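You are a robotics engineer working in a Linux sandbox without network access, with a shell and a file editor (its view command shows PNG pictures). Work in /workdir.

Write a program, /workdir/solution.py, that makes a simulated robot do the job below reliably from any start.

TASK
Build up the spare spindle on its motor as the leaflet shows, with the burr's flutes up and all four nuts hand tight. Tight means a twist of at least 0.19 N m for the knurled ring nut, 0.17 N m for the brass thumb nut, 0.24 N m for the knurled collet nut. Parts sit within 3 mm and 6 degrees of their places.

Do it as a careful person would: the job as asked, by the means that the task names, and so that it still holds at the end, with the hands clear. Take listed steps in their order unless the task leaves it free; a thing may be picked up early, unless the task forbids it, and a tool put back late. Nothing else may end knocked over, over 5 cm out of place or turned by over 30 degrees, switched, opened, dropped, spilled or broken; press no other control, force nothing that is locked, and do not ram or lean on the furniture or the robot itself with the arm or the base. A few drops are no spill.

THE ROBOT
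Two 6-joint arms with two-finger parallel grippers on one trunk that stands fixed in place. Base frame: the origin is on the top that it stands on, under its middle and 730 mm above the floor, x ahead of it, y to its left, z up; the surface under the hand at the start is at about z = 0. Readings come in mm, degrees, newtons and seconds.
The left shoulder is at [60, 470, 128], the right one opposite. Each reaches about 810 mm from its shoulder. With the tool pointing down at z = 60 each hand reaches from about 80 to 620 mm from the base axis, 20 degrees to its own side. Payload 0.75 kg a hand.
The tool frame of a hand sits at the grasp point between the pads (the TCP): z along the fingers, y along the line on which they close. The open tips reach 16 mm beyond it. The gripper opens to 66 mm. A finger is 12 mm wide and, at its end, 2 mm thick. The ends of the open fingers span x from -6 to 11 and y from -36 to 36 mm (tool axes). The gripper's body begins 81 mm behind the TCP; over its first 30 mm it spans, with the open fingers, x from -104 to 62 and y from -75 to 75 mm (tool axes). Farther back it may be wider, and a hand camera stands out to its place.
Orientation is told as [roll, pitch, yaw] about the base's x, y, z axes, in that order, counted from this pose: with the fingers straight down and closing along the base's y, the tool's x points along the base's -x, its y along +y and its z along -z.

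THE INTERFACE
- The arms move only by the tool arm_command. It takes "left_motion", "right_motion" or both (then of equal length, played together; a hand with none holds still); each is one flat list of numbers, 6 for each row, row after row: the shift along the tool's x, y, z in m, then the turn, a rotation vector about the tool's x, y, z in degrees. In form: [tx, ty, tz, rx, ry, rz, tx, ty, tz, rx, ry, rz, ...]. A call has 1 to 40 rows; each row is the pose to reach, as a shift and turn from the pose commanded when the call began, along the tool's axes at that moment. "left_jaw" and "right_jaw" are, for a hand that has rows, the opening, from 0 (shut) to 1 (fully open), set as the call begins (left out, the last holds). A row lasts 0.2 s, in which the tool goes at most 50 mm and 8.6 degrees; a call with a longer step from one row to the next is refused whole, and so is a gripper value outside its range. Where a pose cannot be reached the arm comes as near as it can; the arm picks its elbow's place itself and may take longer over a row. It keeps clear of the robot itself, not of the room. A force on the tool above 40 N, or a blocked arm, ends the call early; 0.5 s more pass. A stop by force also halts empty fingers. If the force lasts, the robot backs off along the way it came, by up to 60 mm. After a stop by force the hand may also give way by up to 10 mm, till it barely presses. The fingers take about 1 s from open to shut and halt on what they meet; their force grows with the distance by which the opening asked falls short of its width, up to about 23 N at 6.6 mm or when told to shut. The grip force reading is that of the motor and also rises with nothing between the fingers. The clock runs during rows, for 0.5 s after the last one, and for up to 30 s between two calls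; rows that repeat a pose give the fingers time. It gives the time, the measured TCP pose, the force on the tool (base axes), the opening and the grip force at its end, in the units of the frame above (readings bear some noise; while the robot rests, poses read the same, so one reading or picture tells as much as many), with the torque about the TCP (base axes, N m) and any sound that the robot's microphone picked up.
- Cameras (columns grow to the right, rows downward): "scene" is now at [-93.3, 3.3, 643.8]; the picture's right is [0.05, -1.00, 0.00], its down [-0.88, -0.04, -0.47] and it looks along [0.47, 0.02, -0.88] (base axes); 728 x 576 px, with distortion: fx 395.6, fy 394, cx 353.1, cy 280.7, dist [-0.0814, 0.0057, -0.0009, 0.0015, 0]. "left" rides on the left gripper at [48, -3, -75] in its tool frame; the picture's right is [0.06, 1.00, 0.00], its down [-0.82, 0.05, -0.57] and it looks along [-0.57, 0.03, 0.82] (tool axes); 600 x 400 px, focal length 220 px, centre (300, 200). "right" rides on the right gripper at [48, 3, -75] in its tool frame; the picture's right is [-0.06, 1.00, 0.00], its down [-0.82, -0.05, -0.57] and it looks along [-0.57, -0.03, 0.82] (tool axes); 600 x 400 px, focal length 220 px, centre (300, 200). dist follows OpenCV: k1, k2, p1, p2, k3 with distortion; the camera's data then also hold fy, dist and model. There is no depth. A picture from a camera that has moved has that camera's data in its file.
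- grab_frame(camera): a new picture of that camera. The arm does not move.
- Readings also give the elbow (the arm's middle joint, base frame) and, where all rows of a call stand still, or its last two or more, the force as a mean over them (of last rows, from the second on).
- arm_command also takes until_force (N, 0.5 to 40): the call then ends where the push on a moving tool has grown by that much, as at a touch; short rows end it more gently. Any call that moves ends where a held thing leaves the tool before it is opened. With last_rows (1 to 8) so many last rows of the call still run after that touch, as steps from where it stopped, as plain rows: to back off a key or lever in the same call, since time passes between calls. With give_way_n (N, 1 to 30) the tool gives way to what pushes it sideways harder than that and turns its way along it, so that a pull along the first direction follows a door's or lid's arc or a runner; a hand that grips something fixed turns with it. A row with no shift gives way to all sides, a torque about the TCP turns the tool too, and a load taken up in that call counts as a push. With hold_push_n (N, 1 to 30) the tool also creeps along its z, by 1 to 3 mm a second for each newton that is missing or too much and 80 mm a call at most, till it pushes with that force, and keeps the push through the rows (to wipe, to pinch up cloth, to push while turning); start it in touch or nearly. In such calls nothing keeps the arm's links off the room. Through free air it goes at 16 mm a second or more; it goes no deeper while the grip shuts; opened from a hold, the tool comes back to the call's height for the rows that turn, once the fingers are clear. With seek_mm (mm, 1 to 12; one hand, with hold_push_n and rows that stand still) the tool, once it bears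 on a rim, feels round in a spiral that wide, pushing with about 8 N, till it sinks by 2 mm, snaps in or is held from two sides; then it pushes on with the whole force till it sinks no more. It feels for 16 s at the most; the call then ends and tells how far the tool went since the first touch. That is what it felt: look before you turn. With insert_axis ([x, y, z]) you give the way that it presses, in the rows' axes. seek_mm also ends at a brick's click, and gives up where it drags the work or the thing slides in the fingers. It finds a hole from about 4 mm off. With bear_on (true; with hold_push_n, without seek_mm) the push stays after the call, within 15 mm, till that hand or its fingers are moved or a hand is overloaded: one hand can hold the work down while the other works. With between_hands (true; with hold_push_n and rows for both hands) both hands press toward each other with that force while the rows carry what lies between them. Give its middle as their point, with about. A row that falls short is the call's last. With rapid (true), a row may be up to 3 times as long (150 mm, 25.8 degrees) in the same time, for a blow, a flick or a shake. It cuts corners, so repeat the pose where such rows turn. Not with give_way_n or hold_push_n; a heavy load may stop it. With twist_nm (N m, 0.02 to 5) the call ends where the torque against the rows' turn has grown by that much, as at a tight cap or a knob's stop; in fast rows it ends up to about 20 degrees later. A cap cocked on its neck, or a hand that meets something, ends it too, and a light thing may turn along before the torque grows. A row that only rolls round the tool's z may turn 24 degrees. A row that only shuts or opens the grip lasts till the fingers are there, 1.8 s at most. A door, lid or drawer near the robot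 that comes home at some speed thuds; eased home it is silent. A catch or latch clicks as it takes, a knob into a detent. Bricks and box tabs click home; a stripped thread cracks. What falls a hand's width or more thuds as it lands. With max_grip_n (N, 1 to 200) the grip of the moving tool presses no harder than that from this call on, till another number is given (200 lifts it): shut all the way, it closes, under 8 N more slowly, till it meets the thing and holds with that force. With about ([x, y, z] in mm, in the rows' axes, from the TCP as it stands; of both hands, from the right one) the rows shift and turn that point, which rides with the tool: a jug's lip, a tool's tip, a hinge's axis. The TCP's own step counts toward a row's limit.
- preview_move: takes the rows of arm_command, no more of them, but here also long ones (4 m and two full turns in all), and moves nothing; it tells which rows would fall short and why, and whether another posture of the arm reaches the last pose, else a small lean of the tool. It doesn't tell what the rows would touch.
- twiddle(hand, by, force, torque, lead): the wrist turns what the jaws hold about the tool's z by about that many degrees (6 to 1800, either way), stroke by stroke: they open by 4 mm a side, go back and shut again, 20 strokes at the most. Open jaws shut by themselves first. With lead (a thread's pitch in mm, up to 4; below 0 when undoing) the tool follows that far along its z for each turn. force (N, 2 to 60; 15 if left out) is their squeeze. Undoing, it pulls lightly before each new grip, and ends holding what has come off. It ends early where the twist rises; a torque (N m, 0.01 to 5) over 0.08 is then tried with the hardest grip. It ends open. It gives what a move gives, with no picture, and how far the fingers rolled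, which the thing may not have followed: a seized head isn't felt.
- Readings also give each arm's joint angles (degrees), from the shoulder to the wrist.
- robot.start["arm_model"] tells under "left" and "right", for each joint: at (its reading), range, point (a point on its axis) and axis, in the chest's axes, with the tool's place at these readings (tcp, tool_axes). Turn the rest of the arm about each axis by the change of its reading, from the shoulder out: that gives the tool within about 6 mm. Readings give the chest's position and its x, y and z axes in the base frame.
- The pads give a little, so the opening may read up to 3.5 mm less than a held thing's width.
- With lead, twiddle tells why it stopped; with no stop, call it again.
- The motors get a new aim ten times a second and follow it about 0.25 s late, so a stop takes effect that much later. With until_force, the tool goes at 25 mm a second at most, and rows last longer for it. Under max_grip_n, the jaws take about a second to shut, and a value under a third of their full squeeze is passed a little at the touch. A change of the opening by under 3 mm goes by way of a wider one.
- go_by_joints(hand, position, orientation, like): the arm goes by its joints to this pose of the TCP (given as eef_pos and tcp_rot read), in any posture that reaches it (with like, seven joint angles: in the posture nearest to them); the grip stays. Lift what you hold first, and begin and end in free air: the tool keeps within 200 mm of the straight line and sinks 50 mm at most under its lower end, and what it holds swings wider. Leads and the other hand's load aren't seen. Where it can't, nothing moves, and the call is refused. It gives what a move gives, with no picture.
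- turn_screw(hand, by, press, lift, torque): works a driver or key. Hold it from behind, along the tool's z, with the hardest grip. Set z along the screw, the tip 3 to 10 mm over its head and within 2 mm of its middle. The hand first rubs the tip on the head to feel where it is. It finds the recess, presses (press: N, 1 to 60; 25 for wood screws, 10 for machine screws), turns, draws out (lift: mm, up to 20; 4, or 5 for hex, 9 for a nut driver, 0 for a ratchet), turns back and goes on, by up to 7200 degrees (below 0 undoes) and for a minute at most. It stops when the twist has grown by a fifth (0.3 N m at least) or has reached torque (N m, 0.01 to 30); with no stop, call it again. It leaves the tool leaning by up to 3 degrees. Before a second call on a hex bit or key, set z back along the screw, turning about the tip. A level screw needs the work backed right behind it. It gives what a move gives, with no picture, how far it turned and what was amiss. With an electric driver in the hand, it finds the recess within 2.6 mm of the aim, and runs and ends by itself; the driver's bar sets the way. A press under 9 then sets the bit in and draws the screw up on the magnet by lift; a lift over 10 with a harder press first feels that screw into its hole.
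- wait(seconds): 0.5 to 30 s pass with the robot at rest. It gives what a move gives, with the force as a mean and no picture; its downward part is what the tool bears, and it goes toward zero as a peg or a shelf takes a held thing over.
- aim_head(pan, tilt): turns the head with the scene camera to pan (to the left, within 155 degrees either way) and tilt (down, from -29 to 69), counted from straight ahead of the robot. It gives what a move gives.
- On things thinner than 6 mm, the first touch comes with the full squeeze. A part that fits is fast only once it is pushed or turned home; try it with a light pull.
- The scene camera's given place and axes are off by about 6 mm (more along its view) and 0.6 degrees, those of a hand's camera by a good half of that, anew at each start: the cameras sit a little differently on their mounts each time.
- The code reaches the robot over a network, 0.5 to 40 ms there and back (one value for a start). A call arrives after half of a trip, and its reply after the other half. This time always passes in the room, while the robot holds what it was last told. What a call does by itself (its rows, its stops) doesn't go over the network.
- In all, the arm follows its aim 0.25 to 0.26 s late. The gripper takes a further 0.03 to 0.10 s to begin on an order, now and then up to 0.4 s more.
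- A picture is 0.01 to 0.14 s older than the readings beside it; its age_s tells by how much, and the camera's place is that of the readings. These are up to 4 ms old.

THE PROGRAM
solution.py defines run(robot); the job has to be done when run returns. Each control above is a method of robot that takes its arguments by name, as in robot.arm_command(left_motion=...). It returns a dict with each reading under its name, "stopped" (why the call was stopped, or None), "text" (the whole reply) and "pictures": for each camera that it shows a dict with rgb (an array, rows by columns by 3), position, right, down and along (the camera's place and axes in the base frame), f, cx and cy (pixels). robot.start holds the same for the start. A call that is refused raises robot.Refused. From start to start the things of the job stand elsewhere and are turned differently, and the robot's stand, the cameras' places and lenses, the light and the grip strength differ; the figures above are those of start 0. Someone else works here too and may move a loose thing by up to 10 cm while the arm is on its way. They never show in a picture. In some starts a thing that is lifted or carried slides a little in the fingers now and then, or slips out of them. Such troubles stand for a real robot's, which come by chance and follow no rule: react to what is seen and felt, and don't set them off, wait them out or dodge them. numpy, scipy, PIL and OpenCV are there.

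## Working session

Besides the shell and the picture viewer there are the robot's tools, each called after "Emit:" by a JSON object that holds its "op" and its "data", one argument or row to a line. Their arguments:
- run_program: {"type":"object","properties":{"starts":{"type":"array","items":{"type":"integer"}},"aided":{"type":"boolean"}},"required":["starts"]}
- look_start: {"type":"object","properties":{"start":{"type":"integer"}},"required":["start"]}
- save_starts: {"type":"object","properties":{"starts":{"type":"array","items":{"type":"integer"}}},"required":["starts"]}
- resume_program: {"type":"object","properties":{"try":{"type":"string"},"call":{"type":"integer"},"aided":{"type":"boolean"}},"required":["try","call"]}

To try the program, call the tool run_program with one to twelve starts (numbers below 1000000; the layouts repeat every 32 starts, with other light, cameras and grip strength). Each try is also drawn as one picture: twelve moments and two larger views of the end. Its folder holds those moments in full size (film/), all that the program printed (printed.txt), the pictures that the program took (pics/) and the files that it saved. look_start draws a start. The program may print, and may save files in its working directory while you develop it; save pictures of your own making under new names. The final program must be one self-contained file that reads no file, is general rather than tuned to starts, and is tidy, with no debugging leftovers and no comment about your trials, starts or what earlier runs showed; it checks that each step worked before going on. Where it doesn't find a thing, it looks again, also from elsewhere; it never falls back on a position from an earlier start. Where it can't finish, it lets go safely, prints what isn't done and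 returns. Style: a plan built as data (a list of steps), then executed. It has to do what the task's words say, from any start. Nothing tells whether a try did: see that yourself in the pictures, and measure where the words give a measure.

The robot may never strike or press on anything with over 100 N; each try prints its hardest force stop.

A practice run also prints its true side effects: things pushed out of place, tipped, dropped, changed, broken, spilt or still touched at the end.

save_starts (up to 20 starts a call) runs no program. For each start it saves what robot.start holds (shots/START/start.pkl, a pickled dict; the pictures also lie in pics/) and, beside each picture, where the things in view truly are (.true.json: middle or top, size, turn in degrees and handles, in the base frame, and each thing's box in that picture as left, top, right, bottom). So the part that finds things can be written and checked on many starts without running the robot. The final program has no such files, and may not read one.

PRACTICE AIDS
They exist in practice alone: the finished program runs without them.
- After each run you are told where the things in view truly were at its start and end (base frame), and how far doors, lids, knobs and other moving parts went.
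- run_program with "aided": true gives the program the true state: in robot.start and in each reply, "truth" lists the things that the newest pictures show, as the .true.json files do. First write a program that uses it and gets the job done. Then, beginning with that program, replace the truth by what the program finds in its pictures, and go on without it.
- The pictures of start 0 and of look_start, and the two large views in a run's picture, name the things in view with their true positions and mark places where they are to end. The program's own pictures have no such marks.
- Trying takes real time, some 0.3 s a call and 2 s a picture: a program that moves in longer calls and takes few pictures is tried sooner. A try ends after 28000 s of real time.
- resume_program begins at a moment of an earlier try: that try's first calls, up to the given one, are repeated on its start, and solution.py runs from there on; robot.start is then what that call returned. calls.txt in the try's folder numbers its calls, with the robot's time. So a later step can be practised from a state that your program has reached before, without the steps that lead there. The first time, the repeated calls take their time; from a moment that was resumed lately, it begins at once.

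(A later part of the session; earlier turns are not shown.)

```bash
cd /workdir; ls; ls dev; cat dev/a_geom.py; cat dev/b_shape.py
```

```text
dev
mont.py
pics
runs
shots
solution.py
start0
tab.py
tab2.py
__pycache__
a_geom.py
b_shape.py
ba.py
ba2.py
ba_finger.py
ba_motor.py
fitkin.py
fitkin2.py
fitkin3.py
fitkin_data.py
kin.pkl
kin0.py
"""Builds up the spare spindle on its motor, step by step as the leaflet shows.

Every part is known by its shape. It is found in the pictures, fitted edge by edge,
picked up, measured again in the fingers and led to its place by eye and by feel.
Lengths are in mm and angles in degrees; a pose is a 4 x 4 matrix.
"""
import itertools
from dataclasses import dataclass, field

import cv2
import numpy as np
from scipy.spatial.transform import Rotation

# ---------------------------------------------------------------- poses

UP = np.array([0.0, 0.0, 1.0])
DOWN = np.diag([-1.0, 1.0, -1.0])
HANDS = ("left", "right")
norm = np.linalg.norm


def turn(vector):
    return cv2.Rodrigues(np.radians(np.asarray(vector, float)))[0]


def rx(angle):
    return turn((angle, 0, 0))


def ry(angle):
    return turn((0, angle, 0))


def rz(angle):
    return turn((0, 0, angle))


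def rotvec(R):
    return Rotation.from_matrix(R[:3, :3]).as_rotvec(degrees=True)


def pose(R=np.eye(3), p=(0, 0, 0)):
    T = np.eye(4)
    T[:3, :3], T[:3, 3] = R, p
    return T


def shift(x=0.0, y=0.0, z=0.0):
    return pose(p=(x, y, z))


def inv(T):
    return pose(T[:3, :3].T, -T[:3, :3].T @ T[:3, 3])


def carry(T, points):
    return np.asarray(points, float) @ T[:3, :3].T + T[:3, 3]


def nudged(T, step):
    """T shifted by step[:3] and turned by step[3:], along its own axes."""
    return T @ pose(turn(step[3:]), step[:3])


def between(A, B):
    """The step that nudges A into B."""
    D = inv(A) @ B
    return np.r_[D[:3, 3], rotvec(D)]


def unit(v):
    return v / np.maximum(norm(v, axis=-1, keepdims=True), 1e-9)


def angle(a, b):
    return float(np.degrees(np.arccos(np.clip(unit(a) @ unit(b), -1, 1))))


def swing(a, b):
    """The least rotation that turns direction a into b."""
    axis = np.cross(a, b)
    if norm(axis) < 1e-9:
        axis = np.cross(a, (1.0, 0.3, 0.1))
    return turn(unit(axis) * angle(a, b))


def heading(v):
    return float(np.degrees(np.arctan2(v[1], v[0])))


def level(degrees):
    return rz(degrees)[:, 0]


def wrap(degrees, period=360.0):
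    return (degrees + period / 2) % period - period / 2
from a_geom import *

# ---------------------------------------------------------------- shapes

SLABS = np.array([[1, 0], [0, 1], [0.5 ** 0.5, 0.5 ** 0.5], [0.5 ** 0.5, -0.5 ** 0.5]])


@dataclass
class Solid:
    """An upright piece: a rectangle of half sides `core`, swollen by `r` (`r_top` at its top)."""
    z0: float
    z1: float
    r: float
    core: tuple = (0.0, 0.0)
    at: tuple = (0.0, 0.0)
    r_top: float = None
    holes: tuple = ()        # (x, y, radius), open at the top
    holes_below: tuple = None
    lines: tuple = ()        # (z, radius) of painted rings
    rims: tuple = (True, True)

    def __post_init__(self):
        self.r_top = self.r if self.r_top is None else self.r_top
        self.holes_below = self.holes if self.holes_below is None else self.holes_below

    def outline(self, r, z, step):
        """Points round the piece at height z, and the outward normal at each."""
        a, b = self.core
        n = max(2, round(np.pi * self.r / 2 / step))
        t = (np.arange(4 * n) + 0.5) * np.pi / 2 / n
        out = np.c_[np.cos(t), np.sin(t)]
        base = np.sign(out) * self.core
        for half, across, k in ((a, b, 0), (b, a, 1)):
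            m = round(2 * half / step)
            for side in (-1, 1):
                xy, way = np.zeros((m, 2)), np.zeros((m, 2))
                xy[:, k], xy[:, 1 - k], way[:, 1 - k] = ((np.arange(m) + 0.5) * 2 / max(m, 1) - 1) * half, side * across, side
                base, out = np.r_[base, xy], np.r_[out, way]
        return np.c_[base + r * out + self.at, np.full(len(out), z)], np.c_[out, np.zeros(len(out))]

    def edges(self, eye, step):
        """(points, tangents) of the rims and flanks that face the eye."""
        found = []
        slope = (self.r_top - self.r) / (self.z1 - self.z0)
        faces = ((self.z0, self.r, -1, self.holes_below), (self.z1, self.r_top, 1, self.holes))
        for (z, r, way, holes), sharp in zip(faces, self.rims):
            facing = (eye[2] - z) * way > 0
            if sharp:
                p, out = self.outline(r, z, step)
                keep = facing | (((eye - p) * (out - slope * UP)).sum(1) > 0)
                found.append((p[keep], np.cross(UP, out[keep])))
            rings = [(*self.at, radius) for height, radius in self.lines if height == z and facing]
            for x, y, radius in list(holes) + rings:
                p, out = Solid(0, 1, radius, at=(x, y)).outline(radius, z, step * 0.7)
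                found.append((p, np.cross(UP, out)))
        n = max(1, round((self.z1 - self.z0) / step))
        rise = (np.arange(n) + 0.5) / n * (self.z1 - self.z0)
        for corner in itertools.product((-1, 1), repeat=2) if any(self.core) else [(0, 0)]:
            centre = np.multiply(corner, self.core) + self.at
            to_eye = eye[:2] - centre
            cosine = (self.r + slope * (eye[2] - self.z0)) / max(norm(to_eye), 1e-6)
            for side in (-1, 1) if abs(cosine) < 0.97 else ():
                out = level(heading(to_eye) + side * np.degrees(np.arccos(cosine)))
                if (out[:2] * corner >= 0).all():
                    along = UP + slope * out
                    found.append((np.r_[centre, self.z0] + self.r * out + rise[:, None] * along, np.tile(along, (n, 1))))
        return found

    def hides(self, points, eye, skin=0.2):
        """Which of the points this piece hides from the eye."""
        p = points - (*self.at, 0)
        d = eye - points
        d[np.abs(d) < 1e-9] = 1e-9
        r = min(self.r, self.r_top) - skin
        ends = np.array([(self.z0 + skin - p[:, 2]) / d[:, 2], (self.z1 - skin - p[:, 2]) / d[:, 2]])
        near, far = np.maximum(ends.min(0), 0), np.minimum(ends.max(0), 1)
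        if any(self.core):
            half = np.abs(SLABS) @ self.core + r * np.abs(SLABS).max(1)
            off, rate = p[:, :2] @ SLABS.T, d[:, :2] @ SLABS.T + 1e-12
            mid, span = -off / rate, half / np.abs(rate)
            near, far = np.maximum(near, (mid - span).max(1)), np.minimum(far, (mid + span).min(1))
        else:
            a, b = (d[:, :2] ** 2).sum(1), (p[:, :2] * d[:, :2]).sum(1)
            span = np.sqrt(np.maximum(b * b - a * ((p[:, :2] ** 2).sum(1) - r * r), 0))
            near, far = np.maximum(near, (-b - span) / a), np.minimum(far, (-b + span) / a)
        hidden = far > near + 1e-6
        for x, y, radius in self.holes + self.holes_below:
            through = [norm(points[:, :2] + t[:, None] * d[:, :2] - (x, y), axis=1) < radius + skin for t in (near, far)]
            hidden &= ~(through[0] & through[1])
        return hidden


def hidden(solids, points, eye):
    return np.any([solid.hides(points, eye) for solid in solids], axis=0)


def seen_edges(solids, eye, step):
    """Points and tangents of the edges of a body that show from the eye (in the body's frame)."""
    found = [edge for solid in solids for edge in solid.edges(eye, step)]
    points, tangents = (np.concatenate(part) for part in zip(*found))
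    keep = ~hidden(solids, points, eye)
    return points[keep], tangents[keep]
```

```bash
cd /workdir; cat dev/kin0.py; cat dev/ba_motor.py; cat dev/fitkin_data.py; cat mont.py
```

```text
import numpy as np, json, time
from scipy.spatial.transform import Rotation as Rot
DOWN=np.diag([-1.,1,-1])
def rx(a):
    c,s=np.cos(np.radians(a)),np.sin(np.radians(a)); return np.array([[1,0,0],[0,c,-s],[0,s,c]])
def ry(a):
    c,s=np.cos(np.radians(a)),np.sin(np.radians(a)); return np.array([[c,0,s],[0,1,0],[-s,0,c]])
def rz(a):
    c,s=np.cos(np.radians(a)),np.sin(np.radians(a)); return np.array([[c,-s,0],[s,c,0],[0,0,1]])
def pose(R=np.eye(3),p=(0,0,0)):
    T=np.eye(4);T[:3,:3]=R;T[:3,3]=p;return T
def inv(T): return pose(T[:3,:3].T,-T[:3,:3].T@T[:3,3])
def rpy2R(r): return rz(r[2])@ry(r[1])@rx(r[0])@DOWN
def R2rpy(R): return Rot.from_matrix(R@DOWN).as_euler('xyz',degrees=True)
def rv(R): return Rot.from_matrix(R).as_rotvec(degrees=True)
SIGN={'left':np.array([-1,1,1,-1,1,-1.]),'right':np.ones(6)}
SH={'left':np.array([60,470,128.]),'right':np.array([60,-470,128.])}
LO=np.array([-175,-104,2,-175,-105,-175.]);HI=np.array([175,70,178,175,126,175.])
def fk(h,q,frames=False):
    q=np.asarray(q)*SIGN[h]
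    T1=pose(rz(q[0]),SH[h]);T2=T1@pose(ry(q[1]));T3=T2@pose(ry(q[2]),(60,0,300))
    T4=T3@pose(rz(q[3]),(0,0,200));T5=T4@pose(ry(q[4]),(0,0,100));T6=T5@pose(rz(q[5]),(0,0,199.7))
    return [T1,T2,T3,T4,T5,T6] if frames else T6
def ik(h,T):
    w=T[:3,3]-199.7*T[:3,2]-SH[h]
    a=np.degrees(np.arctan2(w[1],w[0]));r=np.hypot(w[0],w[1]);d=np.hypot(r,w[2]);L=np.hypot(60,300);o=np.degrees(np.arctan2(60,300))
    c=(d*d-L*L-300**2)/(2*L*300)
    if abs(c)>1: return None
    e=np.arccos(c); s=np.degrees(np.arctan2(r,w[2])-np.arctan2(300*np.sin(e),L+300*np.cos(e)))-o; e=np.degrees(e)+o
    M=(rz(a)@ry(s+e)).T@T[:3,:3]
    q=np.array([a,s,e,np.degrees(np.arctan2(M[1,2],M[0,2])),np.degrees(np.arccos(M[2,2])),np.degrees(np.arctan2(M[2,1],-M[2,0]))])*SIGN[h]
    return q if (q>=LO).all() and (q<=HI).all() else None
CAM={'left':pose(np.array([[0.06,1,0],[-.82,.05,-.57],[-.57,.03,.82]]).T,(48,-3,-75)),'right':pose(np.array([[-0.06,1,0],[-.82,-.05,-.57],[-.57,-.03,.82]]).T,(48,3,-75))}
for h in CAM: CAM[h][:3,:3]=Rot.from_matrix(CAM[h][:3,:3]).as_matrix()
def jq(r,h): return np.delete(np.array(r[h+'_joint angles']),2)
def tcp(r,h): return pose(rpy2R(r[h+'_tcp_rot']),r[h+'_eef_pos'])
class Dev:
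    def __init__(s,robot):
        s.robot=robot;s.r=robot.start;s.cmd={h:tcp(s.r,h) for h in SH};s.log=open('log.jsonl','w');s.n=0
    def rec(s,kind,r,**k):
        d={a:b for a,b in r.items() if a not in('text','pictures')};d['kind']=kind;d.update(k)
        d['cmd']={h:s.cmd[h].tolist() for h in SH}
        s.log.write(json.dumps(d,default=lambda x:np.asarray(x).tolist())+'\n');s.log.flush()
    def rows(s,h,Ts,jaw=None,**k):
        while Ts:
            T0=s.cmd[h];rows=[];n=0
            for T in Ts[:40]:
                D=inv(T0)@T;v=rv(D[:3,:3])
                if np.linalg.norm(v)>165:break
                rows+=list(D[:3,3]/1000)+list(v);n+=1
            kk=dict(k);kk[h+'_motion']=[float(x) for x in rows]
            if jaw is not None:kk[h+'_jaw']=jaw
            s.r=s.robot.arm_command(**kk);s.cmd[h]=Ts[n-1];Ts=Ts[n:];s.rec('move',s.r,hand=h)
            if s.r['stopped']: print('STOP',s.r['stopped']);break
        return s.r
    def move(s,h,T,step=45,hold=1,**k):
        T0=s.cmd[h];q0=ik(h,T0);q1=ik(h,T)
        if q1 is None: print('unreachable',h,T[:3,3]);return None
        if q0 is None:q0=jq(s.r,h)
        n=1
        while True:
            Ts=[pose(fk(h,q0+(q1-q0)*i/n)[:3,:3],T0[:3,3]+(T[:3,3]-T0[:3,3])*i/n) for i in range(1,n+1)]
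            if all(np.linalg.norm(a[:3,3]-b[:3,3])<=step and np.linalg.norm(rv(a[:3,:3].T@b[:3,:3]))<8.4 for a,b in zip([T0]+Ts,Ts)):break
            n+=1
        return s.rows(h,Ts+[Ts[-1]]*hold,**k)
    def grab(s,c,tag=''):
        r=s.robot.grab_frame(camera=c);p=r['pictures'][c]
        import cv2
        name=f'v{s.n:03d}_{c}.png';s.n+=1;cv2.imwrite(name,p['rgb'][:,:,::-1])
        s.rec('pic',s.r,cam=c,file=name,tag=tag,pic={a:b for a,b in p.items() if a!='rgb'},truth=r.get('truth'))
        return p
def look(h,cam,at,up=None,roll=0):
    """tool pose whose camera stands at cam and has 'at' 20 degrees above its axis; picture's down is the way 'up' (default: away)."""
    cam=np.array(cam,float);z=np.array(at,float)-cam;z/=np.linalg.norm(z)
    u=np.array(up if up is not None else (0,0,1),float)
    y=u-z*(u@z);y/=np.linalg.norm(y);x=np.cross(y,z)
    return pose(np.c_[x,y,z]@rz(roll)@rx(-15),cam)@inv(CAM[h])
import sys,json,pickle;sys.path.insert(0,'/workdir/dev')
from b_shape import *
from scipy.optimize import least_squares
G=dict(plate=20,fz=88,ft=16,fa=38,fb=60,fr=5,hx=26,hy=26,hr=4.7,sy=48,sr=3,sz=192,r1=11,z1=155,r2=9.5,top=217,bore=7.8,ba=32,bb=42,z1b=146,szb=175,topb=203)
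def motor(g):
    return [Solid(0,12,1,(129,339),(15,0),rims=(False,True)),Solid(12,g['plate'],2,(58,68),rims=(False,True)),Solid(g['plate'],g['fz']-g['ft'],5,(g['ba']-5,g['bb']-5),rims=(True,False)),
     Solid(g['fz']-g['ft'],g['fz'],g['fr'],(g['fa']-g['fr'],g['fb']-g['fr']),holes=((g['hx'],g['hy'],g['hr']),(-g['hx'],-g['hy'],g['hr'])),holes_below=()),
     Solid(g['fz'],g['z1'],g['r1']),Solid(g['z1'],g['top'],g['r2'],holes=((0,0,g['bore']),),holes_below=(),rims=(False,True))]+[Solid(g['fz'],g['sz'],g['sr'],at=(0,s*g['sy'])) for s in(-1,1)]
def load(run,tags):
    out=[]
    for l in open(f'/workdir/runs/{run}/log.jsonl'):
        d=json.loads(l)
        if d['kind']=='pic' and (tags is None or d['tag'] in tags):
            p=d['pic'];d['C']=pose(Rotation.from_matrix(np.c_[p['right'],p['down'],p['along']]).as_matrix(),p['position']);d['im']=cv2.imread(f"/workdir/runs/{run}/{d['file']}")[:,:,::-1].copy();out.append(d)
    return out
def proj(X,P):
    q=carry(X,P);return q[:,:2]/np.maximum(q[:,2:],1)*220.4+(299.5,199.5)
def samp(I,uv): return cv2.remap(I,uv[...,0].astype(np.float32),uv[...,1].astype(np.float32),cv2.INTER_CUBIC,borderMode=cv2.BORDER_REPLICATE)
def fmask(im):
    d=(im.max(2)<95).astype(np.uint8);d[:140]=0;d=cv2.morphologyEx(d,cv2.MORPH_OPEN,np.ones((7,7)))
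    m=np.zeros(d.shape,np.uint8);cv2.fillPoly(m,[np.array([(245,140),(240,190),(160,400),(0,400),(0,180),(100,175)]),np.array([(355,140),(360,190),(440,400),(600,400),(600,180),(500,175)])],1)
    return m>0
def geo(X,P,Tn):
    uv=proj(X,P);t=unit(proj(X,P+0.1*Tn)-uv);return uv,np.c_[t[:,1],-t[:,0]]
def inside(d,X,P,uv):
    ok=(uv[:,0]>4)&(uv[:,0]<595)&(uv[:,1]>4)&(uv[:,1]<395)&(carry(X,P)[:,2]>10)
    u=np.clip(uv,0,(599,399)).astype(int);return ok&~d['mask'][u[:,1],u[:,0]]
def search(d,uv,n,L):
    s=np.arange(-L-1,L+1.01,0.5);v=samp(d['f'],uv[:,None]+s[None,:,None]*n[:,None]);g=norm(v[:,2:]-v[:,:-2],axis=2);s=s[1:-1]
    pk=(g[:,1:-1]>=g[:,2:])&(g[:,1:-1]>g[:,:-2]);sc=np.where(pk,np.minimum(g[:,1:-1],25)*np.exp(-(s[1:-1]/L)**2),0);k=sc.argmax(1)+1;i=np.arange(len(k))
    a,b,c=g[i,k-1],g[i,k],g[i,k+1];off=s[k]+0.25*(a-c)/np.minimum(a-2*b+c,-1e-6);w=np.clip((b-2)/8,0,1)*(sc.max(1)>0)
    return np.clip(off,-L,L),w
def coarse(d,sol,X,R=30):
    P,Tn=seen_edges(sol,inv(X)[:3,3],6);f=cv2.GaussianBlur(d['f'],(0,0),1.2);gx=cv2.Sobel(f,-1,1,0)/8;gy=cv2.Sobel(f,-1,0,1)/8
    maps=np.array([cv2.GaussianBlur(np.minimum(norm(gx*np.cos(a)+gy*np.sin(a),axis=2),8)-0.6*np.minimum(norm(gy*np.cos(a)-gx*np.sin(a),axis=2),8),(0,0),1.5) for a in np.arange(8)*np.pi/8])
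    uv,n=geo(X,P,Tn);ok=inside(d,X,P,uv);P=P[ok];b=np.round(np.arctan2(n[ok,1],n[ok,0])/np.pi*8).astype(int)%8;best=(-9,)
    for a in np.arange(-7,7.1,.7):
      for c in np.arange(-7,7.1,.7):
        for e in (-3,0,3):
          Y=pose(turn((a,c,e)))@X;u=np.clip(proj(Y,P),0,(599,399)).astype(int);s=maps[b,u[:,1],u[:,0]].mean()
          if s>best[0]:best=(s,Y)
    return best[1]
def fit(d,sol,X,Ls=(8,6,4,3,2,2,1.5),step=3):
    for L in Ls:
        P,Tn=seen_edges(sol,inv(X)[:3,3],step);uv,n=geo(X,P,Tn);ok=inside(d,X,P,uv);P,uv,n=P[ok],uv[ok],n[ok];off,w=search(d,uv,n,L)
        J=np.array([((proj(nudged(X,e*0.01),P)-uv)*n).sum(1)/0.01 for e in np.eye(6)]).T;x=np.zeros(6)
        for _ in range(5):
            W=w/(1+((off-J@x)/(L/4))**2)**2;x=np.linalg.solve(J.T@(J*W[:,None])+np.eye(6)*.01,J.T@(W*off))
        X=nudged(X,x)
    return X,(w*(abs(off)<.7)).mean()
def draw(d,sol,X,box=None,k=3,step=2):
    im=cv2.resize(d['im'],None,fx=k,fy=k,interpolation=cv2.INTER_CUBIC);P,Tn=seen_edges(sol,inv(X)[:3,3],step)
    for u in proj(X,P): cv2.circle(im,tuple(np.clip((u+.5)*k-.5,-9,9999).round().astype(int).tolist()),1,(255,0,0),-1)
    return im if box is None else im[box[1]*k:box[3]*k,box[0]*k:box[2]*k]
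def prep(d): d['f']=cv2.GaussianBlur(d['im'].astype(np.float32),(0,0),0.6);d['mask']=fmask(d['im']);return d
if __name__=='__main__':
    D=[prep(d) for r in('005_start18','005_start50') for d in load(r,('top','side'))]
    M=shift(240,30,0)
    for d in D:
        X=coarse(d,motor(G),inv(d['C'])@M);d['X'],q=fit(d,motor(G),X);print(d['file'],round(q,2),between(d['C'],M@inv(d['X'])).round(1))
    pickle.dump([d['X'] for d in D],open('/tmp/X.pkl','wb'))
    sys.path.insert(0,'/workdir');from mont import mont
    mont([draw(D[i],motor(G),D[i]['X'],(200,0,400,280),2) for i in(20,22,29,30,31,32,33,36,37,38)],'/tmp/m.png',5,.9)
from ba_motor import *
import kin0
RIG=[Solid(0,12,1,(128,338),(15.2,0),rims=(False,True)),Solid(12,20.2,2,(56.9,66.8),rims=(False,True)),Solid(20,78.5,5,(30,35),rims=(False,False)),
     Solid(78.5,94.1,5.5,(32.5,54.5),holes=((28,28,4.7),(-28,-28,4.7)),holes_below=()),
     Solid(94,164.5,12.3),Solid(164.5,216.5,10.7,holes=((0,0,8.5),),holes_below=(),rims=(False,True)),
     Solid(12,24.2,3,(17.2,97),(95,-209.7),holes=((95,-130,4.1),(95,-180,4.1),(95,-235,7.5)),holes_below=(),rims=(False,True)),
     Solid(12,12.3,0.2,(7,75),(-103.8,0),rims=(False,True))]+[Solid(94,190,2.7,at=(0,s*49)) for s in(-1,1)]
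if __name__=='__main__':
  out=[]
  for run,mx in(('005_start18',240),('005_start50',240),('006_start9',290),('006_start23',290),('006_start13',240),('006_start20',290)):
    for d in load(run,('top','side','kin')):
        prep(d);M=shift(mx,30,0);X=coarse(d,RIG,inv(d['C'])@M);X,q=fit(d,RIG,X,step=4)
        h=d['cam'];out.append(dict(run=run,h=h,file=d['file'],q=kin0.jq(d,h),T=kin0.tcp(d,h),C=d['C'],true=M@inv(X),qual=q,cmd=np.array(d['cmd'][h]),force=d[h+'_wrist_force']))
  pickle.dump(out,open('/workdir/dev/kin.pkl','wb'))
import sys
from PIL import Image
def mont(files,out,cols=2,scale=1.0,rot=False):
    ims=[Image.open(f).convert('RGB') if isinstance(f,str) else Image.fromarray(f) for f in files]
    if rot: ims=[i.rotate(180) for i in ims]
    ims=[i.resize((int(i.width*scale),int(i.height*scale)),Image.LANCZOS) for i in ims]
    w=max(i.width for i in ims);h=max(i.height for i in ims)
    rows=(len(ims)+cols-1)//cols
    M=Image.new('RGB',(w*cols,h*rows))
    for k,i in enumerate(ims): M.paste(i,((k%cols)*w,(k//cols)*h))
    M.save(out)
if __name__=='__main__':
    mont(sys.argv[4:],'/tmp/m.png',int(sys.argv[1]),float(sys.argv[2]),sys.argv[3]=='1')
```

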